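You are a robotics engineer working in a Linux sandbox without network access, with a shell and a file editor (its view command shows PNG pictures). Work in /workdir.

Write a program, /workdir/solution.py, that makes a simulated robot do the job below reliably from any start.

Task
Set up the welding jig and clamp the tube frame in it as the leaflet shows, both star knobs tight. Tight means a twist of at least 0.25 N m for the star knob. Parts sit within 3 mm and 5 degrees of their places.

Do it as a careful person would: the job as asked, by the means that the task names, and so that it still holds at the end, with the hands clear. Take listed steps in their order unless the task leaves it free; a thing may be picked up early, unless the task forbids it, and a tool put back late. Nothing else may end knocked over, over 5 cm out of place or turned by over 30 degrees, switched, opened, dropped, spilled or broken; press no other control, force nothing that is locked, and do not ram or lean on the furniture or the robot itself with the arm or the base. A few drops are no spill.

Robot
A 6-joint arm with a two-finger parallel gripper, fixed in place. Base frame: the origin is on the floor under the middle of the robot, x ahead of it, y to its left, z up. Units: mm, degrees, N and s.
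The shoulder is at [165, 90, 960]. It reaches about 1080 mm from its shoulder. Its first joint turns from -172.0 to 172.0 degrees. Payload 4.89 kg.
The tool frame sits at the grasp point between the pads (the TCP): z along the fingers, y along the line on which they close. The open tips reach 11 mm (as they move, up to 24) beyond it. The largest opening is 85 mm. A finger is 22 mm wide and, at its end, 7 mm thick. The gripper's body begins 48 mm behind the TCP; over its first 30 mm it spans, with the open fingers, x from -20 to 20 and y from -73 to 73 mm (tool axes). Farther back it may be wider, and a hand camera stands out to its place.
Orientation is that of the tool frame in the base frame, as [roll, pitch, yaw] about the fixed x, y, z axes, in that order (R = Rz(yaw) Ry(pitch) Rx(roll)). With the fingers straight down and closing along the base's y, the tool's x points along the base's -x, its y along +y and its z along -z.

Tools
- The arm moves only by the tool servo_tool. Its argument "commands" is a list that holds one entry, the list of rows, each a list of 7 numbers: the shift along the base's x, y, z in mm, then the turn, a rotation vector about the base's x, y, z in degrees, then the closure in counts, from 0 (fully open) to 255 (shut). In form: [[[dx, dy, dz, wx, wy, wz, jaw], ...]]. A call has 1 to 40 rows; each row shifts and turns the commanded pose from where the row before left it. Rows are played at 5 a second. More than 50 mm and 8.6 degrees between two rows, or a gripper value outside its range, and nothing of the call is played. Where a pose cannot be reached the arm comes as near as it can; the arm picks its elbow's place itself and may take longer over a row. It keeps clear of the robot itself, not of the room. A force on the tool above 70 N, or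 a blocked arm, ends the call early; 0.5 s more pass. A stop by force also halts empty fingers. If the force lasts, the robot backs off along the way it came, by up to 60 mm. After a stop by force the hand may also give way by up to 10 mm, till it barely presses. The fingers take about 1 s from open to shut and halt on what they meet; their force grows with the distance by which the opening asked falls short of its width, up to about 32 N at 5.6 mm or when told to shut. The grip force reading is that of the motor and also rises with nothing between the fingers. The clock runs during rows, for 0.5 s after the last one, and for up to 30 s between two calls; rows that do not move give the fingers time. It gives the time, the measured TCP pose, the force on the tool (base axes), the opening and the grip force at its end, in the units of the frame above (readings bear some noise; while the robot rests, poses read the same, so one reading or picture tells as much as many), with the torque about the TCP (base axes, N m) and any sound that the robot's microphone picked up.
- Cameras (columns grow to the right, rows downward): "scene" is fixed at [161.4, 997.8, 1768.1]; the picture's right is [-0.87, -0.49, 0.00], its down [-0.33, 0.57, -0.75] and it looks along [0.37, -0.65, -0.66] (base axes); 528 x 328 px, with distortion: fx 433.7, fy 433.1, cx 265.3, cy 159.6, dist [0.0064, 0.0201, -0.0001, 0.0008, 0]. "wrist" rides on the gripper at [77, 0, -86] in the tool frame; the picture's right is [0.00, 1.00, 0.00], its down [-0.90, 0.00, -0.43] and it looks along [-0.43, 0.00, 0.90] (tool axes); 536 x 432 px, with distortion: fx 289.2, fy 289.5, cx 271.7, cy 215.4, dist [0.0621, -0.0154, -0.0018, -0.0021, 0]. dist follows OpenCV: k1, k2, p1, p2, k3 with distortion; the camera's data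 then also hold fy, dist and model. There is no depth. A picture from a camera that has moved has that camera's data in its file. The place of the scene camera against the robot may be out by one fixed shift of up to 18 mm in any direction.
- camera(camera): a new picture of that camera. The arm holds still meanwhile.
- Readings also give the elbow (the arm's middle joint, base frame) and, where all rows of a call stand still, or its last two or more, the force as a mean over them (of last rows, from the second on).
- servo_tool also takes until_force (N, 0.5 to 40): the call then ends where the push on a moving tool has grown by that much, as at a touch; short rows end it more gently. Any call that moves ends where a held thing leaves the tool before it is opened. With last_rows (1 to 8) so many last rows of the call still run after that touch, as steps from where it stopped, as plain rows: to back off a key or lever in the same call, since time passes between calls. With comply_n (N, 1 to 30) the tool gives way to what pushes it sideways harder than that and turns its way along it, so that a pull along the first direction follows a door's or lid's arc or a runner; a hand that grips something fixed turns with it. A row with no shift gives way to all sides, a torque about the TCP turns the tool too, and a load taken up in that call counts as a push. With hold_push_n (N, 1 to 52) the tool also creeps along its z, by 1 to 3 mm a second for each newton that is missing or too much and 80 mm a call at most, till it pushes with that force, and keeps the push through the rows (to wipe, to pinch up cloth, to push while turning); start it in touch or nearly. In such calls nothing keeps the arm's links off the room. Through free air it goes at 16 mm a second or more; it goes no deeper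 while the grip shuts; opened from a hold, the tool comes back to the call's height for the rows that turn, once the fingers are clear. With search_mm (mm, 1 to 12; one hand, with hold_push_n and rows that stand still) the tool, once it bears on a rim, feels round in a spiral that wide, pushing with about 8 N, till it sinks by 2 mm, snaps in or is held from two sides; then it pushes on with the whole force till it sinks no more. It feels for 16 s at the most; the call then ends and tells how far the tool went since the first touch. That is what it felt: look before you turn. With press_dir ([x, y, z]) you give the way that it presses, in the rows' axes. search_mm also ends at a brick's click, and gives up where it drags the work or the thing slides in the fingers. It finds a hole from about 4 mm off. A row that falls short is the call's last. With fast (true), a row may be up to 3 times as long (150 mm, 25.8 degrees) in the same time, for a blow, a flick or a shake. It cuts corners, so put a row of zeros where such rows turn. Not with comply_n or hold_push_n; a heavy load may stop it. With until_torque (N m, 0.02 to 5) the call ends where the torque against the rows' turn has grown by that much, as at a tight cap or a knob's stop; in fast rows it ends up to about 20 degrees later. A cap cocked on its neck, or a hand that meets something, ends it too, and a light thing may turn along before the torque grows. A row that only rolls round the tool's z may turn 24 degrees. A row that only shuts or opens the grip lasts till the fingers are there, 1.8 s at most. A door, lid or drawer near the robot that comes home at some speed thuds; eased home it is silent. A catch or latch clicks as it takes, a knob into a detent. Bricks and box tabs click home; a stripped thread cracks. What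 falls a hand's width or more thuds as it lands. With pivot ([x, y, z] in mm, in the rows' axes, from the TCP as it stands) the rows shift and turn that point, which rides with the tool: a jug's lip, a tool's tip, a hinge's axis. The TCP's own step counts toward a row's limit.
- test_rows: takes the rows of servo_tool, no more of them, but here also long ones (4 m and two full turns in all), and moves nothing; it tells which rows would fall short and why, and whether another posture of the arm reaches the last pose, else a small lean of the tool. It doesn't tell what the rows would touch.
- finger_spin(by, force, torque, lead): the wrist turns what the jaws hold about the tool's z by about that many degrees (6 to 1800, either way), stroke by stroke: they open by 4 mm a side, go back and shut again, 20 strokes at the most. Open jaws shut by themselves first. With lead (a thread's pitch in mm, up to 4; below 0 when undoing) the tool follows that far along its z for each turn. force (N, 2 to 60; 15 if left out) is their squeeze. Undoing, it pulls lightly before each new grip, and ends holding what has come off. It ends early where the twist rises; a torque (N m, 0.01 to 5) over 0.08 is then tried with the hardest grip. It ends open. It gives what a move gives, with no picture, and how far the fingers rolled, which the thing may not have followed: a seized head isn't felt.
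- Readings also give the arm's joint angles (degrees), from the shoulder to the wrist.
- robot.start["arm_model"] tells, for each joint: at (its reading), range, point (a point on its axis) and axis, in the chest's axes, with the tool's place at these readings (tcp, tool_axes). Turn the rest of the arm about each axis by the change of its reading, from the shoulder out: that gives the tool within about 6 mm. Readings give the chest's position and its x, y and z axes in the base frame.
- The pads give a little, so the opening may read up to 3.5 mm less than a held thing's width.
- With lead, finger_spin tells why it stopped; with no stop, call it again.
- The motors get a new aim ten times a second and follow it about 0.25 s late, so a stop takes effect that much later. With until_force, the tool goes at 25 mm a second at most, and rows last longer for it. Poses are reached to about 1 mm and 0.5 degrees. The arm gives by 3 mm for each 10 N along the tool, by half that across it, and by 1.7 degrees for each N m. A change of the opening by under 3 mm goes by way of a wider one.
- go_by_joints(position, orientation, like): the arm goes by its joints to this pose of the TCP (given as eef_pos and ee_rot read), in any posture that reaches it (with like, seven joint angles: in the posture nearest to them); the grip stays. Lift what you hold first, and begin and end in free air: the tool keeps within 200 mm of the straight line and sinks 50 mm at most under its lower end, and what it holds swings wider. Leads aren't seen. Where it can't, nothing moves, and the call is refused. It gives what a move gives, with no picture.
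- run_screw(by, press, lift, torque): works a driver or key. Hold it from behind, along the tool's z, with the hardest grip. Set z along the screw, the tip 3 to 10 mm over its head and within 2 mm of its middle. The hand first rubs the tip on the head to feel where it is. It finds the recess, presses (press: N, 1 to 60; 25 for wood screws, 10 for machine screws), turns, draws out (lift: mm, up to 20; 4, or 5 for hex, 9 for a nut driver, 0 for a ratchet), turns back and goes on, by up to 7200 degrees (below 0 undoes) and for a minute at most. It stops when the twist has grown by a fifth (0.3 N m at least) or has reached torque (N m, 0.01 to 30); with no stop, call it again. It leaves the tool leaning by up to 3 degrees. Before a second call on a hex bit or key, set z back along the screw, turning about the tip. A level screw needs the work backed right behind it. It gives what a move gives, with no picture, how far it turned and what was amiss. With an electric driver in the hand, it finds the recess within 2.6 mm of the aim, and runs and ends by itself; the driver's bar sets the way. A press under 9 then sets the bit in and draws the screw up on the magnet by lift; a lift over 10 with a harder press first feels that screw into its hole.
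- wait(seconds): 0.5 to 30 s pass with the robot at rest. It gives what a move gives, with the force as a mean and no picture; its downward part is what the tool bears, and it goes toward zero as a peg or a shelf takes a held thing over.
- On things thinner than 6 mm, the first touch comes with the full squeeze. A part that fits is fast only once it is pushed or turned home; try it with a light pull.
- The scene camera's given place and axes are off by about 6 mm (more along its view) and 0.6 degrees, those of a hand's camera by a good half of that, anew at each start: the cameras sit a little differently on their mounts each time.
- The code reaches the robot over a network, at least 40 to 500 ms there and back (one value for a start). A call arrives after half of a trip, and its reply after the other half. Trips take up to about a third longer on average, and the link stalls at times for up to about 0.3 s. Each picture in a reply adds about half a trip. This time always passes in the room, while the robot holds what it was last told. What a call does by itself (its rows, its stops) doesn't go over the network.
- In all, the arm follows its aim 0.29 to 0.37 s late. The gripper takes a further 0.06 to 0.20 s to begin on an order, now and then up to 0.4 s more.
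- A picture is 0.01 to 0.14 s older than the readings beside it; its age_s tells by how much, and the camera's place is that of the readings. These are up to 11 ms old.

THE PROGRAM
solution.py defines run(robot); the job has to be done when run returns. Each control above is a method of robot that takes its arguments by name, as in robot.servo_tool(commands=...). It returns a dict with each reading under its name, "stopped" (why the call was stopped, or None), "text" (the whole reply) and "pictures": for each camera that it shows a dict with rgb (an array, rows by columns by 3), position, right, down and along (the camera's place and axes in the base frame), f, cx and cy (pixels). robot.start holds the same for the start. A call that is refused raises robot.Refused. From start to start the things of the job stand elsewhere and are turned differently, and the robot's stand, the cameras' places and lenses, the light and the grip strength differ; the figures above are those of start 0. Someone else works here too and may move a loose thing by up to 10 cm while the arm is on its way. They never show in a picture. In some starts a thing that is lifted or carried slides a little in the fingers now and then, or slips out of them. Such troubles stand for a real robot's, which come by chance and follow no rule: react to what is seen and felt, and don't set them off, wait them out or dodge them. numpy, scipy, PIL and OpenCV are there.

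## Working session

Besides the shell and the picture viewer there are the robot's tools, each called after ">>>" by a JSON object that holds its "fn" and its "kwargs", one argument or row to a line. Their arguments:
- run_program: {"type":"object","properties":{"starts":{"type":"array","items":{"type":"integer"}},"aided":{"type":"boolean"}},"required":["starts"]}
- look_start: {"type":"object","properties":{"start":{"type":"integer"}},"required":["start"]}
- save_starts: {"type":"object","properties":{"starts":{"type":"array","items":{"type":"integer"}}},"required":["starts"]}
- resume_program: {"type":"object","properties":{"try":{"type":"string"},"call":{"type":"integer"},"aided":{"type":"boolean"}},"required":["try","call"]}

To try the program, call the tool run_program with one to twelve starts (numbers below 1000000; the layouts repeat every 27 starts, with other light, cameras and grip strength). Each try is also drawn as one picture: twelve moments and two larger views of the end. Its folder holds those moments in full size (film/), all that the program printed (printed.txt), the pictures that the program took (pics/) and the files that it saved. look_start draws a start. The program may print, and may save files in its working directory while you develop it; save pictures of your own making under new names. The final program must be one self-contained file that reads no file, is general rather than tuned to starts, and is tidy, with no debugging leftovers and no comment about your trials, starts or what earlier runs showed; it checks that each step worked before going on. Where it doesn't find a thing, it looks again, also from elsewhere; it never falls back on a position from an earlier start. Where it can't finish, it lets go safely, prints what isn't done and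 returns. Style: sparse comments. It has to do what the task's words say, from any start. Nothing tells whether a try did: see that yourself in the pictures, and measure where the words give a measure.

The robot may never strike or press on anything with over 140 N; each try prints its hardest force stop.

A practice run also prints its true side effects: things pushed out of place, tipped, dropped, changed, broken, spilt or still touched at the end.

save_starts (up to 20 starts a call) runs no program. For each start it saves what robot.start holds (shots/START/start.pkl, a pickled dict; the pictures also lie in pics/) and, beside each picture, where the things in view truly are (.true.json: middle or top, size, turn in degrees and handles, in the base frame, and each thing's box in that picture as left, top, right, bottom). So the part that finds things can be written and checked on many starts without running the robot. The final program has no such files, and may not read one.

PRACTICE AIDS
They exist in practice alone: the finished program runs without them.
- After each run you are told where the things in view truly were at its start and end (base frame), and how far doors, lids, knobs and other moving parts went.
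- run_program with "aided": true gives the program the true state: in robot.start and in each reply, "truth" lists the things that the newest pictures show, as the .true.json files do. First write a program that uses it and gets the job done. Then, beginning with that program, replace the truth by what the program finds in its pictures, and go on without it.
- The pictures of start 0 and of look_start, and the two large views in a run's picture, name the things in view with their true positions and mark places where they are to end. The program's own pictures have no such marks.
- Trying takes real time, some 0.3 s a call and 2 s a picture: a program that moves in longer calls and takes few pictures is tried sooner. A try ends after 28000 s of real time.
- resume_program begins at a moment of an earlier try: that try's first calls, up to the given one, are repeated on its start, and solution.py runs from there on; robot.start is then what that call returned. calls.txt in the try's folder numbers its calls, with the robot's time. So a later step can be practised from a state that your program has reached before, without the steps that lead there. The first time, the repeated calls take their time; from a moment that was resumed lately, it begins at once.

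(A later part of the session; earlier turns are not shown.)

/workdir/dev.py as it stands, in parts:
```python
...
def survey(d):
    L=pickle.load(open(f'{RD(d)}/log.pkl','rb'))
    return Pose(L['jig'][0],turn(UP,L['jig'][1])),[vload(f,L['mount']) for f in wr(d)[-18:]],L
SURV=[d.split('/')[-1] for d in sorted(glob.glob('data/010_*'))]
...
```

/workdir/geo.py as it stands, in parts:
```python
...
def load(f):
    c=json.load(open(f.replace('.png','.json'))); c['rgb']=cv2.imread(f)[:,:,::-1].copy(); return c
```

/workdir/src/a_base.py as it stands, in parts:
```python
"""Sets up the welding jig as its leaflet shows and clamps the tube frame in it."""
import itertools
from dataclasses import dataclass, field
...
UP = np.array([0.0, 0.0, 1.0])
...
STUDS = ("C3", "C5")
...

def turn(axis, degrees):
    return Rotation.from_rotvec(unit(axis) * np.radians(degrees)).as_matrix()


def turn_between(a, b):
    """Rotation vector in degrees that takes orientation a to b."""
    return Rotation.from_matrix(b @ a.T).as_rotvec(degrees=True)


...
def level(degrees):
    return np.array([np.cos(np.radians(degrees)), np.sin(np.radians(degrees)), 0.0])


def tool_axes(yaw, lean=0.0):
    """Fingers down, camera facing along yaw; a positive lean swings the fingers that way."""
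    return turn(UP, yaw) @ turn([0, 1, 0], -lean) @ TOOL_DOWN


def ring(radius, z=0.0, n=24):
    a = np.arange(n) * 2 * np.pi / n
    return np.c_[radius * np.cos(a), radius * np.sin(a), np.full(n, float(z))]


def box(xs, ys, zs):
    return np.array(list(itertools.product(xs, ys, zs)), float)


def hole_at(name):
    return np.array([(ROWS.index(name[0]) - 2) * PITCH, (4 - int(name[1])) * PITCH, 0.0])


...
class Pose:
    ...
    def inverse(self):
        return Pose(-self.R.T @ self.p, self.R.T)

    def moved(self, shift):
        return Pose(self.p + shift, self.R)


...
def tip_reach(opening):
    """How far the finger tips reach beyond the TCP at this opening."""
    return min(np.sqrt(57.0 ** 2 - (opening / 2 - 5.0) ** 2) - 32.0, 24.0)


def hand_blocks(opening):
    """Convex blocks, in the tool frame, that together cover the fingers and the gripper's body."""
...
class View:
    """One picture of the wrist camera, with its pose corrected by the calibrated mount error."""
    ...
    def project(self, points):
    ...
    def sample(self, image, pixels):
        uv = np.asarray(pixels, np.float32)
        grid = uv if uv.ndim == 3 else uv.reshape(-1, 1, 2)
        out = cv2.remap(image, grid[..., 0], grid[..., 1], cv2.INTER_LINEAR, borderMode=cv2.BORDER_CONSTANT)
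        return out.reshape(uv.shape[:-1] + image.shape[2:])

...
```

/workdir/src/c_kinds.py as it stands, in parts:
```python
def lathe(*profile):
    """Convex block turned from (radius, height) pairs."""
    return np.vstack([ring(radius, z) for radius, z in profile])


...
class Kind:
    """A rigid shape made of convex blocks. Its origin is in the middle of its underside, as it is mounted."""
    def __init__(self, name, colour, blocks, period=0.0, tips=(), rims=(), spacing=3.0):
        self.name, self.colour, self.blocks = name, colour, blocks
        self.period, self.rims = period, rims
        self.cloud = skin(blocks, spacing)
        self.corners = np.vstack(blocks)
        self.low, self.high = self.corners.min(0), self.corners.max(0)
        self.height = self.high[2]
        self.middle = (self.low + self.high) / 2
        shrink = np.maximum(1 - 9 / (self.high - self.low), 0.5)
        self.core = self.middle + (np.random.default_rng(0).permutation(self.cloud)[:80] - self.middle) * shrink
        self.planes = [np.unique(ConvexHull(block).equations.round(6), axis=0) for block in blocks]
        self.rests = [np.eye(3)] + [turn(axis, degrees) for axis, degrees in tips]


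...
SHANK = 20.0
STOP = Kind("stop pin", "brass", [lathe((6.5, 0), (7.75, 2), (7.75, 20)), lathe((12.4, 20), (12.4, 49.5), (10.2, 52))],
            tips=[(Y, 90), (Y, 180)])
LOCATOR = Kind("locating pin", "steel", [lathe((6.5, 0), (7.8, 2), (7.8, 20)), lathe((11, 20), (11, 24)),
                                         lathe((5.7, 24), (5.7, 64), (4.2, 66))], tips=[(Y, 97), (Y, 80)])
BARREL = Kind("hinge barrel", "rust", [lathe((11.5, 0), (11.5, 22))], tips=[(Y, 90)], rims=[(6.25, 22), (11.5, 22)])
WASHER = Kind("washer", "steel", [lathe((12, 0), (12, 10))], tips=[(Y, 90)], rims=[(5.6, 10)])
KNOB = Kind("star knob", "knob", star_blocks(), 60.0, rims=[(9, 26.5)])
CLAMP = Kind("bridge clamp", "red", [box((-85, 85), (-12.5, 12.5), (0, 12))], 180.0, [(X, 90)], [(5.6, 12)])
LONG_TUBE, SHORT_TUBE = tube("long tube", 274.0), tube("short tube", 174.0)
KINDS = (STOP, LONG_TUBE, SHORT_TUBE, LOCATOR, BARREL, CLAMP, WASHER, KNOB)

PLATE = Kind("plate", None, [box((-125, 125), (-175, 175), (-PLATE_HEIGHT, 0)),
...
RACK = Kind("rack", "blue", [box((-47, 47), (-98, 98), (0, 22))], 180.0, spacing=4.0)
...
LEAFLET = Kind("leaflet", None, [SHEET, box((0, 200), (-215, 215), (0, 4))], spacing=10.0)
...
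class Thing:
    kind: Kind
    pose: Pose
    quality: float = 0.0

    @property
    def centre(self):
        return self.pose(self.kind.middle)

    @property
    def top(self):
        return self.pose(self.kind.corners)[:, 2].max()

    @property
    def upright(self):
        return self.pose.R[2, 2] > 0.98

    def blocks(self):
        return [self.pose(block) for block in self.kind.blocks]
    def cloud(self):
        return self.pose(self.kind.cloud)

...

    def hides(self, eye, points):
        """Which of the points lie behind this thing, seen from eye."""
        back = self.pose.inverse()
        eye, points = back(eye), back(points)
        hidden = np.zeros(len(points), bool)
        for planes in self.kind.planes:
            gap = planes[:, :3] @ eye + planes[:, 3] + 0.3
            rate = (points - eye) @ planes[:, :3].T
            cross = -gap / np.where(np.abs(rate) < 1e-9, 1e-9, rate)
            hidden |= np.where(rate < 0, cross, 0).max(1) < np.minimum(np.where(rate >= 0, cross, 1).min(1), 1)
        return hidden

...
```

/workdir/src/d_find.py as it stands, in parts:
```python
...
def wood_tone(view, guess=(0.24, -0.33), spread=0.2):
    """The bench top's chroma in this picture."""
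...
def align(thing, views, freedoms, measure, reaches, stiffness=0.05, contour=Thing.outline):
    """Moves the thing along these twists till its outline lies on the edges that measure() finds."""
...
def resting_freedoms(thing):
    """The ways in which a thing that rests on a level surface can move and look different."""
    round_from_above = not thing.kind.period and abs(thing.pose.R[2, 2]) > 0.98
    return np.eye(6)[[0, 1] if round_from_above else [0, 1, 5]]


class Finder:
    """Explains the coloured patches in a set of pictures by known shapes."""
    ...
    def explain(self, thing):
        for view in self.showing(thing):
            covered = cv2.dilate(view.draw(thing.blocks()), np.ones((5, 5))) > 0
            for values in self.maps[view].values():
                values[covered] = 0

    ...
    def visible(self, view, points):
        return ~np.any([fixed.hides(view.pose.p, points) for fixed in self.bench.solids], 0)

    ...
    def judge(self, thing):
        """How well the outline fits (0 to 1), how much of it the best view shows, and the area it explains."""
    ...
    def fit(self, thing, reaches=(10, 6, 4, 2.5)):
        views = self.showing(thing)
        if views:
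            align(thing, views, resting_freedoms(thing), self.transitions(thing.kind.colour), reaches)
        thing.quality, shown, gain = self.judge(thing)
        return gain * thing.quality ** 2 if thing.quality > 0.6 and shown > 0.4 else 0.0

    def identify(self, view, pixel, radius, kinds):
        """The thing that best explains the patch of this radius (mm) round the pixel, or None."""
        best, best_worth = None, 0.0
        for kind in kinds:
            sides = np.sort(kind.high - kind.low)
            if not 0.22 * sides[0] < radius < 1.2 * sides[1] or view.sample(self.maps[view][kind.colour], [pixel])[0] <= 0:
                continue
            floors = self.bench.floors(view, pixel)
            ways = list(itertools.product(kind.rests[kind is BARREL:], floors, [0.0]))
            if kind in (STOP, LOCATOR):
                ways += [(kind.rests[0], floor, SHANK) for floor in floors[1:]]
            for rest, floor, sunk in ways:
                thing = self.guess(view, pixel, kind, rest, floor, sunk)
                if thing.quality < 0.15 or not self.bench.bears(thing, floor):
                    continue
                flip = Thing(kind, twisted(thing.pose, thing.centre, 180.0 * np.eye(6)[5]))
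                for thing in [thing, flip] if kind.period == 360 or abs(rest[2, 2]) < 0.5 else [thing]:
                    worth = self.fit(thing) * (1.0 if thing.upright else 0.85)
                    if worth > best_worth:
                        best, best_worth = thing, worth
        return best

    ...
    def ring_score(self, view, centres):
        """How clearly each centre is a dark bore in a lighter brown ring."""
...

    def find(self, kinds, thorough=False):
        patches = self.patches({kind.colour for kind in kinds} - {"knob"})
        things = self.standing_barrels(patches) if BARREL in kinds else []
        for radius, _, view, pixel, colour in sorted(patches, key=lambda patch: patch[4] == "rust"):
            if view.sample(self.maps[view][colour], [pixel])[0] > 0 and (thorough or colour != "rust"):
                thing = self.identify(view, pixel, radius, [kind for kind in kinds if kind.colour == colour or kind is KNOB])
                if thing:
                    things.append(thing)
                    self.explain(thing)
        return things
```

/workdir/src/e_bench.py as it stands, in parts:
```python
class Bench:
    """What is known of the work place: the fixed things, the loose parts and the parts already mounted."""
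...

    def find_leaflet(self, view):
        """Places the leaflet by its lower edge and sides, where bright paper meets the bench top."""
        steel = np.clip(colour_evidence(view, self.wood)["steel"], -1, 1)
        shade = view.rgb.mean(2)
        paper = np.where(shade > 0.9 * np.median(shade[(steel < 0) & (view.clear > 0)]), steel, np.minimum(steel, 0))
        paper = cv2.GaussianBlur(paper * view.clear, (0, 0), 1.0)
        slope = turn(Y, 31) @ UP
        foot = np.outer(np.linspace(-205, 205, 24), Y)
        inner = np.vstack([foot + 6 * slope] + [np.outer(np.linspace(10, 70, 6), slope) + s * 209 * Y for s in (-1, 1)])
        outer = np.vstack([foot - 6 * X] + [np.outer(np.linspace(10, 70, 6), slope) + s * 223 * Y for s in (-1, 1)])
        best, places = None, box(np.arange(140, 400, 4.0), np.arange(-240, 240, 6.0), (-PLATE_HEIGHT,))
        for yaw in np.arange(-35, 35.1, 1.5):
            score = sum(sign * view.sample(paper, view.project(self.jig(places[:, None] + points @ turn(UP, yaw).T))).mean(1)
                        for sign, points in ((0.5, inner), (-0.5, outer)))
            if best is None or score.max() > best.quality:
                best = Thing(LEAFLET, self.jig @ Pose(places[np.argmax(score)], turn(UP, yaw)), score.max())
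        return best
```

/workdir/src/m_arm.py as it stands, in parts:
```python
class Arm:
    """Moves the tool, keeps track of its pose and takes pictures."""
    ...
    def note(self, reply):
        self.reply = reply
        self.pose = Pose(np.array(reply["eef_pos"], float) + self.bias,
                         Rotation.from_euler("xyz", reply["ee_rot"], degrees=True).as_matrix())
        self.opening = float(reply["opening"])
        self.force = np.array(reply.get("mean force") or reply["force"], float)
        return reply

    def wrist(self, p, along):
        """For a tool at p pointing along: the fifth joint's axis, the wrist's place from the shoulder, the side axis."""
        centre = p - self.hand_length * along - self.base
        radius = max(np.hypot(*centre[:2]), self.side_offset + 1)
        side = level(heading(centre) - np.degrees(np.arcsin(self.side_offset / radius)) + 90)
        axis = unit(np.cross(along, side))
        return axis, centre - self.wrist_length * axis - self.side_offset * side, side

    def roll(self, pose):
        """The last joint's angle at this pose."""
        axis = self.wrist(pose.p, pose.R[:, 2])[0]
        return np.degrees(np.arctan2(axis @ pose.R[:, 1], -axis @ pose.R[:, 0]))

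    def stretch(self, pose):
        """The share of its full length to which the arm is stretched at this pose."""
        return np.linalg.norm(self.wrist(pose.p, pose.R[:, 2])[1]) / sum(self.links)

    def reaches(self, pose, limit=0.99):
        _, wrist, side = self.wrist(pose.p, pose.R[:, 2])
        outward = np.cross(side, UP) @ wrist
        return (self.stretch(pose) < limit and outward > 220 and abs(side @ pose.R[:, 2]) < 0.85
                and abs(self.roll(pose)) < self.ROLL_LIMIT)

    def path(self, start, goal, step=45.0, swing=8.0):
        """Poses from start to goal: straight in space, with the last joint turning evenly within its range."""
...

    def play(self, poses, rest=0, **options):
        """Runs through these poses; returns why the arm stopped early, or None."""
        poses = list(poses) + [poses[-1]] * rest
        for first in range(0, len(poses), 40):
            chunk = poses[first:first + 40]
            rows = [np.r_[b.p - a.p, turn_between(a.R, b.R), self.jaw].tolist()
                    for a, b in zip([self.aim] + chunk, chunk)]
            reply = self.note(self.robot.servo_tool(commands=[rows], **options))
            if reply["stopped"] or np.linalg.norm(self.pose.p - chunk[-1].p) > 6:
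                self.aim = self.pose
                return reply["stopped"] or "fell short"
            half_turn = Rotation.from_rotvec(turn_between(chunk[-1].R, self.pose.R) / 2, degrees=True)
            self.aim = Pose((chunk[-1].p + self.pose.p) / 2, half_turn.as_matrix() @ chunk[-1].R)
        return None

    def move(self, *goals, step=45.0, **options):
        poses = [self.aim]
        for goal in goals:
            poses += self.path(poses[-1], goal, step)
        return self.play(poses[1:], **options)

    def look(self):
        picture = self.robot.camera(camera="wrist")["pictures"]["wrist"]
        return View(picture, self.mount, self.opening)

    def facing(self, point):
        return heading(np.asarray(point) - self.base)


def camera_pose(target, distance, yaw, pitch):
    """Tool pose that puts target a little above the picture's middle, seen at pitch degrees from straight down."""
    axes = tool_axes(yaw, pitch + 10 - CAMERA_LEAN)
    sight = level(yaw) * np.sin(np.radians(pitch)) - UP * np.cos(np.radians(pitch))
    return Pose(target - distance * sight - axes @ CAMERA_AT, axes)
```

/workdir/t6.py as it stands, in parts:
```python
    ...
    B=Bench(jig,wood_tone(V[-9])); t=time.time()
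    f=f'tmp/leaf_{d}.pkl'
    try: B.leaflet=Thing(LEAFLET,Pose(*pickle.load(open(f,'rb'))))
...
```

```bash
cd /workdir; python - <<'E'
s=open('src/c_kinds.py').read()
s=s.replace("tips=[(Y, 97), (Y, 80)]","tips=[(Y, 97)]")
open('src/c_kinds.py','w').write(s)
s=open('src/d_find.py').read()
s=s.replace("def identify(self, view, pixel, radius, kinds):","def identify(self, view, pixel, radius, kinds, thorough):")
s=s.replace("ways = list(itertools.product(kind.rests[kind is BARREL:], floors, [0.0]))","rests = kind.rests[kind is BARREL:] if thorough else kind.rests[:2 if kind in (STOP, LOCATOR) else 1]\n            ways = list(itertools.product(rests, floors, [0.0]))")
s=s.replace("[kind for kind in kinds if kind.colour == colour or kind is KNOB])","[k for k in kinds if k.colour == colour or k is KNOB], thorough)")
s=s.replace('''    def find(self, kinds, thorough=False):''','''    def confirm(self, thing):
        """Refits a thing that was seen before; False if the pictures show that it is no longer there."""
        if thing.kind is BARREL and thing.upright:
            top = thing.pose(22 * UP) + box(*[np.arange(-4, 4.1, 1.0)] * 2, (0,))
            views = [v for v in self.views if self.visible(v, thing.pose(ring(14, 22))).all()
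                     and np.all(v.sample(self.maps[v]["brown"], v.project(thing.pose(ring(14, 22)))) != 0)]
            good = [v for v in views if self.ring_score(v, top).max() > 0.25]
            if good:
                thing.pose = Pose(top[np.argmax(self.ring_score(good[-1], top))] - 22 * UP)
                align(thing, good, resting_freedoms(thing), sharp_edges, (3, 2), contour=Thing.rims)
            return bool(good) or not views
        trial = Thing(thing.kind, thing.pose)
        if self.judge(trial)[1] < 0.5:
            return True
        if self.fit(trial, (5, 3, 2)) > 0 and self.judge(trial)[1] > 0.8:
            thing.pose = trial.pose
        return trial.quality > 0.4

    def find(self, kinds, thorough=False):''')
open('src/d_find.py','w').write(s)
s=open('src/e_bench.py').read()
s=s.replace('''    def find_leaflet''','''    def observe(self, views, without=(), thorough=False):
        """Brings the list of loose parts up to date with these pictures; returns the parts that are new."""
        finder = Finder(self, views, self.mounted + list(without))
        kept = []
        for thing in sorted(self.loose, key=lambda thing: np.linalg.norm(thing.centre - views[-1].pose.p)):
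            if finder.confirm(thing):
                kept.append(thing)
                finder.explain(thing)
        new = finder.find([kind for kind in KINDS if self.lacks(kind, kept)], thorough)
        self.loose = kept + new
        return new

    def lacks(self, kind, loose):
        return sum(thing.kind is kind for thing in loose + self.mounted) < len(PLACES[kind])

    def things(self):
        return self.solids + self.studs + [self.leaflet] + self.mounted + self.loose

    def find_leaflet''')
open('src/e_bench.py','w').write(s)
s=open('src/c_kinds.py').read()
s=s.replace('''KINDS = (STOP, LONG_TUBE, SHORT_TUBE, LOCATOR, BARREL, CLAMP, WASHER, KNOB)
''','''

def places(names, z):
    return [Pose(hole_at(name) + z * UP) for name in names]


# The leaflet's steps in their order, with each part's place in the jig's frame.
PLACES = {
    STOP: places(("E2", "E6", "D1", "B7", "A2", "A6"), -SHANK),
    LONG_TUBE: [Pose(75 * level(yaw), turn(UP, yaw - 90)) for yaw in (0, 180)],
    SHORT_TUBE: [Pose(125 * level(yaw), turn(UP, yaw - 90)) for yaw in (90, 270)],
    LOCATOR: places(("C2", "C6"), -SHANK),
    BARREL: places(("C2", "C6"), 4),
    CLAMP: places(STUDS, 25),
    WASHER: places(STUDS, 37),
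    KNOB: places(STUDS, 47),
}
KINDS = tuple(PLACES)
''')
open('src/c_kinds.py','w').write(s)
s=open('src/m_arm.py').read()
a=s.index('    def play'); b=s.index('    def facing')
s=s[:a]+'''    def play(self, poses, rest=0, **options):
        """Runs through these poses; returns why the arm stopped early, or None."""
        poses = list(poses) + [poses[-1]] * rest
        for first in range(0, len(poses), 40):
            chunk = poses[first:first + 40]
            rows = [np.r_[b.p - a.p, turn_between(a.R, b.R), self.jaw].tolist()
                    for a, b in zip([self.aim] + chunk, chunk)]
            reply = self.note(self.robot.servo_tool(commands=[rows], **options))
            if not reply["stopped"] and not options and np.linalg.norm(self.pose.p - chunk[-1].p) > 3:
                self.note(self.robot.wait(seconds=1.0))
            if reply["stopped"] or np.linalg.norm(self.pose.p - chunk[-1].p) > 6:
                self.aim = self.pose
                return reply["stopped"] or "fell short"
            half_turn = Rotation.from_rotvec(turn_between(chunk[-1].R, self.pose.R) / 2, degrees=True)
            self.aim = Pose((chunk[-1].p + self.pose.p) / 2, half_turn.as_matrix() @ chunk[-1].R)
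        return None

    def route(self, goals, step=45.0):
        poses = [self.aim]
        for goal in goals:
            poses += self.path(poses[-1], goal, step)
        return poses[1:]

    def move(self, *goals, step=45.0, **options):
        return self.play(self.route(goals, step), **options)

    def settle(self, goal, within=0.3):
        """Corrects the small error that a move leaves."""
        for _ in range(4):
            if np.linalg.norm((goal.p - self.pose.p)[:2]) < within and np.linalg.norm(turn_between(goal.R, self.pose.R)) < 0.3:
                break
            self.aim = self.pose
            self.move(goal, rest=1)
        self.aim = self.pose

    def set_opening(self, width):
        self.jaw = float(np.clip((85.2 - width) / 0.337, 0, 255))

    def fingers(self, width):
        """Opens or shuts the fingers with the arm at rest."""
        self.set_opening(width)
        self.note(self.robot.servo_tool(commands=[[[0.0] * 6 + [self.jaw]] * 2]))

    def look(self):
        picture = self.robot.camera(camera="wrist")["pictures"]["wrist"]
        return View(picture, self.mount, self.opening)

'''+s[b:]
open('src/m_arm.py','w').write(s)
E
cat > src/n_plan.py <<'E'

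# For each kind: the width between the pads, the height of the gripped spot, and how far the tips pass that spot.
HOLDS = {STOP: (24.8, 38, 12), LOCATOR: (11.4, 56.5, 9.5), BARREL: (23, 15, 7), WASHER: (24, 6, 4.5), KNOB: (37, 20, 9),
         CLAMP: (25, 7, 5.5), LONG_TUBE: (25, 14, 10), SHORT_TUBE: (25, 14, 10)}
HAND_BACK = [box((20, 105), (-30, 30), (-140, -68)), lathe((46, -78), (46, -190)), lathe((75, -190), (75, -310))]


@dataclass
class Grip:
    """A way to hold a part: the tool's pose in the part's frame, and what speaks against it."""
    tool: Pose
    width: float
    cost: float


@functools.cache
def grips(kind, rough):
    """Ways to hold this kind, best first. Rough ones only serve to bring it nearer or to stand it up."""
    width, height, depth = HOLDS[kind]
    long = kind.high[0] > 50
    shifts = (0, -4, 4) if not long else np.arange(-1, 1.1, 0.25) * kind.high[0] * (0.7 if rough else 0.3)
    leans = (0,) if kind is KNOB and not rough else np.arange(-60, 61, 7.5)
    ways = []
    for lean, shift, less, flip, side in itertools.product(
            leans, shifts, np.arange(0, depth + 3, 2.0), (0, 180) if kind.period == 360 else (0,),
            (0, -8, 8, -16, 16) if long and rough else (0,)):
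        axes = tool_axes(flip, lean) @ turn(X, side)
        spot = np.array([shift, 0, height])
        cost = abs(lean) / 7.5 + abs(shift) / (12 if long else 8) + less / 2 + abs(side) / 2
        ways.append(Grip(Pose(spot - axes[:, 2] * (tip_reach(width) - depth + less), axes), width, cost))
    return sorted(ways, key=lambda grip: grip.cost)


@functools.cache
def symmetries(kind, step=15):
    """Motions of the part that leave its shape in place."""
    spins = [turn(UP, yaw) for yaw in np.arange(0, 360, kind.period or step)]
    flips = [np.eye(3)] if kind in (STOP, LOCATOR, KNOB) else [np.eye(3), turn(Y, 180)]
    return [Pose(kind.middle - flip @ spin @ kind.middle, flip @ spin) for flip in flips for spin in spins]


@functools.cache
def hand_shape(opening):
    blocks = hand_blocks(opening) + HAND_BACK
    return np.vstack(blocks), [np.unique(ConvexHull(block).equations.round(6), axis=0) for block in blocks]


def gap(planes, points):
    """About the least distance from the points to these convex blocks."""
    return min((points @ block[:, :3].T + block[:, 3]).max(1).min(initial=99.0) for block in planes)


@dataclass
class Plan:
    """Where the tool takes a part and where it leaves it."""
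    grip: Grip
    pick: Pose
    put: Pose
    open_to_pick: float
    open_to_leave: float
    cost: float


class Planner:
    """Chooses grips and ways that keep the hand clear of everything else."""

    def __init__(self, arm, bench):
        self.arm, self.bench = arm, bench
        side = [box(np.arange(-300, 561, 30), (y,), np.arange(0, 300, 30)) for y in (-730, 730)]
        self.walls = bench.jig(np.vstack(side + [box((560,), np.arange(-720, 721, 30), np.arange(0, 500, 30))]))

    def obstacles(self, near, without=None):
        points = np.vstack([thing.cloud() for thing in self.bench.things() if thing is not without] + [self.walls])
        offset = points - near
        return points[np.hypot(offset[:, 0], offset[:, 1]) < 110 + 2.0 * np.maximum(offset[:, 2] + 30, 0)]

    def standoff(self, tool, back=90.0):
        """The pose from which the tool comes in along its fingers."""
        return tool.moved(-back * tool.R[:, 2])

    def stance(self, tool, width, points, play):
        """(cost, opening) of the hand at this pose, or None. play lists how much wider the fingers may open."""
        if tool.R[2, 2] > -0.45 or not self.arm.reaches(tool) or not self.arm.reaches(self.standoff(tool)):
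            return None
        corners, shut = hand_shape(width)
        if tool(corners)[:, 2].min() < self.bench.table + 1.0:
            return None
        local = tool.inverse()(points)
        tight = gap(shut, local)
        if tight < 0.8:
            return None
        options = []
        for i, wider in enumerate(play):
            corners, opened = hand_shape(width + wider)
            room = min(tight, gap(opened, local))
            if room > 0.8 and tool(corners)[:, 2].min() > self.bench.table + 0.5:
                options.append((i * 1.0 + max(5 - room, 0) ** 2 / 3 + max(15 - room, 0) / 15, width + wider))
        if not options:
            return None
        cost, opening = min(options)
        return cost + (self.arm.roll(tool) / 130) ** 2 + max(self.arm.stretch(tool) - 0.96, 0) * 70, opening

    def best_stance(self, grip, poses, points, play):
        best = None
        for pose in sorted(poses, key=lambda pose: abs(self.arm.roll(pose @ grip.tool))):
            tool = pose @ grip.tool
            if best and best[0] < (self.arm.roll(tool) / 130) ** 2 + 0.2:
                break
            if abs(pose.R[2, 1]) < 0.1:
                stance = self.stance(tool, grip.width, points, play)
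                if stance and (best is None or stance[0] < best[0]):
                    best = stance + (tool,)
        return best

    def plan(self, thing, goal, rough=False):
        """The best way to bring this thing to the goal pose in one grip, or None."""
        kind = thing.kind
        starts = [thing.pose @ s for s in symmetries(kind)]
        if kind is KNOB and rough:
            starts = [thing.pose @ s for s in symmetries(STOP)]
        ends = [goal @ s for s in symmetries(STOP if kind is KNOB else kind)]
        here, there = self.obstacles(thing.centre, thing), self.obstacles(goal.p, thing)
        best = None
        for grip in grips(kind, rough):
            if best and best.cost < grip.cost + 1.0:
                break
            pick = self.best_stance(grip, starts, here, (14, 10, 7))
            put = pick and self.best_stance(grip, ends, there, (8, 5))
            if put and (best is None or grip.cost + pick[0] + put[0] < best.cost):
                best = Plan(grip, pick[2], put[2], pick[1], put[1], grip.cost + pick[0] + put[0])
        return best

    def raised(self, tool, held):
        """This pose lifted till hand and load pass over the parts, and drawn in where that is out of reach."""
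        points = np.vstack([hand_shape(30)[0]] + (held.blocks() if held else []))
        tool = tool.moved(UP * max(self.bench.jig.p[2] + 90 - tool(points)[:, 2].min(), 0))
        for _ in range(12):
            if not self.arm.reaches(tool):
                tool = tool.moved(-10 * level(self.arm.facing(tool.p)))
        return tool

    def way(self, goal, held=None):
        """Poses that lead to goal over the parts and past the leaflet. held is the load in the tool's frame."""
        start, end = self.raised(self.arm.aim, held), self.raised(goal, held)
        tall = np.vstack([self.bench.leaflet.cloud(), self.walls])
        detours = [[]]
        for pull in (60, 130, 200):
            back = -pull * self.bench.jig.R[:, 0]
            first, last = start.moved(back), end.moved(back)
            detours += [[first], [last], [first, last]]

        def room(goals):
            poses = self.arm.route(goals)
            if not all(self.arm.reaches(pose, 0.998) for pose in poses):
                return -1.0
            return min(min(gap(hand_shape(85)[1], pose.inverse()(tall)),
                           gap(held.kind.planes, (pose @ held.pose).inverse()(tall)) if held else 99) for pose in poses)

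        options = [[start] + detour + [end, goal] for detour in detours]
        enough = min(room([start]), 25.0) - 1
        return next((goals for goals in options if room(goals) > enough), None) or max(options, key=room)
E
sed -i 's/^import itertools/import functools\nimport itertools/' src/a_base.py
cat > t9.py <<'E'
from dev import *
import sys
class FR:
    def __init__(s): s.start=pickle.load(open('shots/0/start.pkl','rb'))
for d in (sys.argv[1:] or SURV):
    jig,V,L=survey(d); B=Bench(jig,wood_tone(V[-9]))
    B.leaflet=Thing(LEAFLET,Pose(*pickle.load(open(f'tmp/leaf_{d}.pkl','rb'))))
    B.rack=Thing(RACK,jig@Pose(np.array([-104,-320,-32.]))); B.solids.append(B.rack); f=f'tmp/loose_{d}.pkl'
    try: B.loose=[Thing(KINDS[k],Pose(p,R)) for k,p,R in pickle.load(open(f,'rb'))]
    except Exception:
        t=time.time(); B.observe(V[-10:]); print('found',len(B.loose),time.time()-t); pickle.dump([(KINDS.index(t.kind),t.pose.p,t.pose.R) for t in B.loose],open(f,'wb'))
    arm=Arm(FR()); P=Planner(arm,B); out=[]; t0=time.time()
    for kind,pl in PLACES.items():
        for place in pl:
            goal=jig@place
            c=[(P.plan(t,goal),t) for t in B.loose if t.kind is kind]; ok=[x for x in c if x[0]]
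            if ok: p,t=min(ok,key=lambda x:x[0].cost); out.append(f'{kind.name[:5]}:{p.cost:.1f}'+(f'(g{p.grip.cost:.1f} o{p.open_to_pick-p.grip.width:.0f},{p.open_to_leave-p.grip.width:.0f})' if p.cost>3 else ''))
            else:
                t=c[0][1]; p=P.plan(t,jig@Pose(np.array([-100,400,-32.]),turn(UP,90)),True); out.append(f'{kind.name[:5]}:NONE{t.centre.round()}'+(f' rough {p.cost:.1f} {p.pick.R[:,2].round(2)}' if p else ''))
            B.loose.remove(t); B.mounted.append(Thing(kind,goal))
    print(d,' '.join(out),round(time.time()-t0))
E
python t9.py
```

```text
Still running in the background as job /tmp/bash_jobs.1000/8fede974b733 (pid 1283).
```

```bash
cat /tmp/bash_jobs.1000/8fede974b733/stdout /tmp/bash_jobs.1000/8fede974b733/stderr; kill -- -1283; cd /workdir; ls tmp/loose*; timeout 200 python -m cProfile -s cumtime t9.py 010_start12 | head -30 | cut -c1-900
```

```text
tmp/loose_010_start12.pkl
tmp/loose_010_start13.pkl
tmp/loose_010_start17.pkl
010_start12 stop :0.6 stop :0.6 stop :0.6 stop :0.6 stop :1.0 stop :1.9 long :1.5 long :9.1(g5.0 o14,8) short:1.1 short:1.5 locat:1.6 locat:1.5 hinge:4.3(g0.5 o10,8) hinge:5.2(g2.5 o14,8) bridg:3.0 bridg:13.2(g10.6 o14,8) washe:2.5 washe:3.0 star :0.6 star :NONE[999. 433. 753.] rough 5.5 [ 0.56  0.24 -0.79] 187
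         11925193 function calls (11823770 primitive calls) in 190.211 seconds

   Ordered by: cumulative time

   ncalls  tottime  percall  cumtime  percall filename:lineno(function)
    539/1    0.012    0.000  190.262  190.262 {built-in method builtins.exec}
        1    0.005    0.005  190.262  190.262 t9.py:1(<module>)
       43    0.026    0.001  187.407    4.358 n_plan.py:115(plan)
     3794    0.217    0.000  185.880    0.049 n_plan.py:103(best_stance)
    24965    0.387    0.000  176.847    0.007 n_plan.py:81(stance)
     8170    0.061    0.000  159.268    0.019 n_plan.py:48(gap)
    32442    0.333    0.000  159.226    0.005 {built-in method builtins.min}
    89870   68.388    0.001  158.893    0.002 n_plan.py:50(<genexpr>)
   277985   90.012    0.000   90.012    0.000 {method 'reduce' of 'numpy.ufunc' objects}
    81715    0.576    0.000   88.171    0.001 {method 'max' of 'numpy.ndarray' objects}
    82075    0.205    0.000   87.597    0.001 _methods.py:41(_amax)
    84408    3.283    0.000   18.519    0.000 m_arm.py:32(wrist)
    19296    0.405    0.000   13.915    0.001 m_arm.py:49(reaches)
   103704    4.267    0.000   12.864    0.000 numeric.py:1556(cross)
    44151    0.907    0.000   10.676    0.000 m_arm.py:40(roll)
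   311808    2.152    0.000    7.721    0.000 numeric.py:1482(moveaxis)
315621/231981    0.417    0.000    7.294    0.000 {built-in method builtins.sorted}
    27880    0.108    0.000    6.971    0.000 n_plan.py:105(<lambda>)
    20961    0.153    0.000    5.004    0.000 m_arm.py:45(stretch)
   623618    3.044    0.000    4.570    0.000 numeric.py:1420(normalize_axis_tuple)
       72    0.008    0.000    3.789    0.053 __init__.py:1(<module>)
   104335    1.104    0.000    3.278    0.000 a_base.py:33(unit)
   129679    1.357    0.000    2.479    0.000 _linalg.py:2623(norm)
    90425    0.339    0.000    2.446    0.000 {method 'min' of 'numpy.ndarray' objects}
```

```bash
cd /workdir; python - <<'E'
s=open('src/n_plan.py').read()
a=s.index('@functools.cache\ndef hand_shape'); b=s.index('@dataclass\nclass Plan')
s=s[:a]+'''@functools.cache
def hand(opening):
    return Kind("hand", None, hand_blocks(opening) + HAND_BACK, spacing=100.0)


'''+s[b:]
s=s.replace('''        corners, shut = hand_shape(width)
        if tool(corners)[:, 2].min() < self.bench.table + 1.0:
            return None
        local = tool.inverse()(points)
        tight = gap(shut, local)
''','''        shut = Thing(hand(width), tool)
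        if shut.bottom < self.bench.table + 1.0:
            return None
        tight = shut.gap(points)
''').replace('''            corners, opened = hand_shape(width + wider)
            room = min(tight, gap(opened, local))
            if room > 0.8 and tool(corners)[:, 2].min() > self.bench.table + 0.5:
                options.append((i * 1.0 + max(5 - room, 0) ** 2 / 3 + max(15 - room, 0) / 15, width + wider))
''','''            opened = Thing(hand(width + wider), tool)
            room = min(tight, opened.gap(points))
            if room > 0.8 and opened.bottom > self.bench.table + 0.5:
                options.append((i + max(5 - room, 0) ** 2 / 3 + max(10 - room, 0) / 10, width + wider))
            if room > tight - 1:
                break
''').replace("hand_shape(30)[0]","hand(30).corners").replace('''            return min(min(gap(hand_shape(85)[1], pose.inverse()(tall)),
                           gap(held.kind.planes, (pose @ held.pose).inverse()(tall)) if held else 99) for pose in poses)''','''            return min(min(Thing(hand(85), pose).gap(tall, 25), Thing(held.kind, pose @ held.pose).gap(tall, 25) if held else 25)
                       for pose in poses)''')
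s=s.replace('''        if tool.R[2, 2] > -0.45 or not self.arm.reaches(tool) or not self.arm.reaches(self.standoff(tool)):
            return None
        shut = Thing(hand(width), tool)
        if shut.bottom < self.bench.table + 1.0:
            return None
''','''        shut = Thing(hand(width), tool)
        if shut.bottom < self.bench.table + 1.0 or not self.arm.reaches(tool) or not self.arm.reaches(self.standoff(tool)):
            return None
''')
a=s.index('        best = None\n        for pose in sorted'); b=s.index('    def plan(')
s=s[:a]+'''        tools = [pose @ grip.tool for pose in poses if abs(pose.R[2, 1]) < 0.1]
        best = None
        for tool in sorted((tool for tool in tools if tool.R[2, 2] < -0.45), key=lambda tool: abs(self.arm.roll(tool))):
            if best and best[0] < (self.arm.roll(tool) / 130) ** 2 + 0.3:
                break
            stance = self.stance(tool, grip.width, points, play)
            if stance and (best is None or stance[0] < best[0]):
                best = stance + (tool,)
        return best

'''+s[b:]
s=s.replace('''        return points[np.hypot(offset[:, 0], offset[:, 1]) < 110 + 2.0 * np.maximum(offset[:, 2] + 30, 0)]''','''        reach = np.where(offset[:, 2] < -40, 0, 150 + 1.5 * np.maximum(offset[:, 2], 0))
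        return points[np.hypot(offset[:, 0], offset[:, 1]) < reach]''')
s=s.replace("if best and best.cost < grip.cost + 1.0:","if grip.cost > (best.cost - 1.0 if best else limit):").replace("def plan(self, thing, goal, rough=False):","def plan(self, thing, goal, rough=False, limit=np.inf):")
s=s.replace("(0, -4, 4) if not long else np.arange(-1, 1.1, 0.25)","(0, -4, 4) if not long else np.arange(-1, 1.1, 1 / 3)").replace("np.arange(0, depth + 3, 2.0)","np.arange(0, depth + 2, 2.5)")
open('src/n_plan.py','w').write(s)
s=open('src/c_kinds.py').read()
s=s.replace('''    @property
    def upright''','''    @property
    def bottom(self):
        return self.pose(self.kind.corners)[:, 2].min()

    @property
    def upright''')
s=s.replace('''    def hides(self''','''    def gap(self, points, most=10.0):
        """About the least distance from these points to the thing, counted up to most."""
        x, y, z = self.pose.R.T @ (points - self.pose.p).T
        for planes, low, high in zip(self.kind.planes, *self.kind.bounds):
            near = np.flatnonzero((z > low[2] - most) & (z < high[2] + most) & (y > low[1] - most) & (y < high[1] + most)
                                  & (x > low[0] - most) & (x < high[0] + most))
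            if len(near):
                most = min(most, (planes[:, :3] @ [x[near], y[near], z[near]] + planes[:, 3:]).max(0).min())
        return most

    def hides(self''')
s=s.replace("        self.planes =","        self.bounds = [block.min(0) for block in blocks], [block.max(0) for block in blocks]\n        self.planes =")
open('src/c_kinds.py','w').write(s)
s=open('src/m_arm.py').read()
s=s.replace("np.cross(","cross(")
open('src/m_arm.py','w').write(s)
s=open('src/a_base.py').read()
s=s.replace("def turn(axis",'''def cross(a, b):
    return np.array([a[1] * b[2] - a[2] * b[1], a[2] * b[0] - a[0] * b[2], a[0] * b[1] - a[1] * b[0]])


def turn(axis''',1)
open('src/a_base.py','w').write(s)
s=open('src/c_kinds.py').read()
s=s.replace("cross = -gap","meet = -gap").replace("rate < 0, cross,","rate < 0, meet,").replace("rate >= 0, cross,","rate >= 0, meet,")
open('src/c_kinds.py','w').write(s)
s=open('t9.py').read()
s=s.replace("c=[(P.plan(t,goal),t) for t in B.loose if t.kind is kind]; ok=[x for x in c if x[0]]","c=sorted([t for t in B.loose if t.kind is kind],key=lambda t:np.linalg.norm(t.centre-arm.base))[:1]; c=[(P.plan(t,goal,limit=10),t) for t in c]; ok=[x for x in c if x[0]]")
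open('t9.py','w').write(s)
E
timeout 500 python -u t9.py
```

```text
010_start12 stop :0.4 stop :0.4 stop :0.4 stop :0.4 stop :0.8 stop :1.7 long :1.4 long :8.7(g5.5 o14,8) short:1.0 short:1.4 locat:1.4 locat:1.3 hinge:4.0(g0.5 o10,8) hinge:5.0(g2.5 o14,8) bridg:2.5 bridg:NONE[1035. -299.  746.] rough 12.3 [ 0.22 -0.45 -0.87] washe:2.3 washe:2.2 star :0.0 star :NONE[999. 433. 753.] rough 5.5 [ 0.56  0.24 -0.79] 8
010_start13 stop :1.1 stop :1.4 stop :1.3 stop :0.4 stop :0.4 stop :0.4 long :1.3 long :1.6 short:2.5 short:1.0 locat:1.3 locat:2.8 hinge:1.4 hinge:1.2 bridg:0.5 bridg:0.4 washe:2.2 washe:2.2 star :0.0 star :NONE[984. 361. 753.] rough 3.6 [ 0.34  0.17 -0.92] 2
010_start17 stop :0.4 stop :0.4 stop :0.4 stop :3.1(g2.0 o14,8) stop :4.6(g2.0 o14,8) stop :6.4(g4.0 o14,8) long :3.6(g2.3 o14,8) long :11.5(g6.4 o14,8) short:1.6 short:1.0 locat:1.4 locat:NONE[ 753. -285.  750.] rough 15.8 [ 0.27  0.74 -0.62] hinge:1.4 hinge:1.2 bridg:0.5 bridg:1.2 washe:2.4 washe:2.5 star :0.0 star :0.0 5
found 20 22.324292421340942
010_start21 stop :0.4 stop :0.5 stop :0.6 stop :0.4 stop :0.4 stop :0.4 long :1.6 long :1.6 short:2.1 short:1.1 locat:1.3 locat:1.4 hinge:1.3 hinge:1.4 bridg:2.0 bridg:0.5 washe:2.2 washe:2.2 star :0.0 star :NONE[1119.    4.  753.] rough 7.5 [ 0.71  0.02 -0.71] 3
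found 20 21.35292625427246
010_start22 stop :1.6 stop :NONE[665.  -2. 753.] stop :0.4 stop :0.4 stop :0.4 stop :0.4 long :2.0 long :1.8 short:1.1 short:1.8 locat:1.4 locat:1.2 hinge:1.9 hinge:1.2 bridg:0.3 bridg:0.4 washe:2.2 washe:2.2 star :0.0 star :0.0 2
found 20 25.909121990203857
010_start4 stop :0.4 stop :0.6 stop :1.3 stop :0.4 stop :0.4 stop :0.4 long :1.7 long :1.6 short:1.8 short:5.0(g2.3 o14,8) locat:1.3 locat:1.4 hinge:1.3 hinge:1.4 bridg:9.6(g1.3 o7,8) bridg:0.6 washe:2.2 washe:2.2 star :0.0 star :NONE[815. 568. 753.] rough 2.6 [ 0.1   0.08 -0.99] 2
found 20 20.35759210586548
010_start5 stop :0.4 stop :0.6 stop :0.4 stop :0.4 stop :1.3 stop :0.4 long :1.3 long :1.6 short:2.4 short:2.4 locat:NONE[ 739. -520.  750.] locat:4.0(g3.0 o14,8) hinge:1.4 hinge:2.0 bridg:0.5 bridg:0.5 washe:3.6(g1.8 o14,8) washe:6.0(g4.5 o14,8) star :0.0 star :NONE[954. 327. 753.] rough 2.0 [ 0.25  0.08 -0.97] 2
found 20 20.52453327178955
010_start7 stop :0.6 stop :NONE[455. 122. 753.] stop :1.0 stop :0.4 stop :0.4 stop :0.4 long :1.8 long :1.6 short:1.4 short:1.0 locat:1.5 locat:1.2 hinge:1.5 hinge:1.3 bridg:0.3 bridg:0.4 washe:2.2 washe:2.2 star :0.0 star :0.0 2
```

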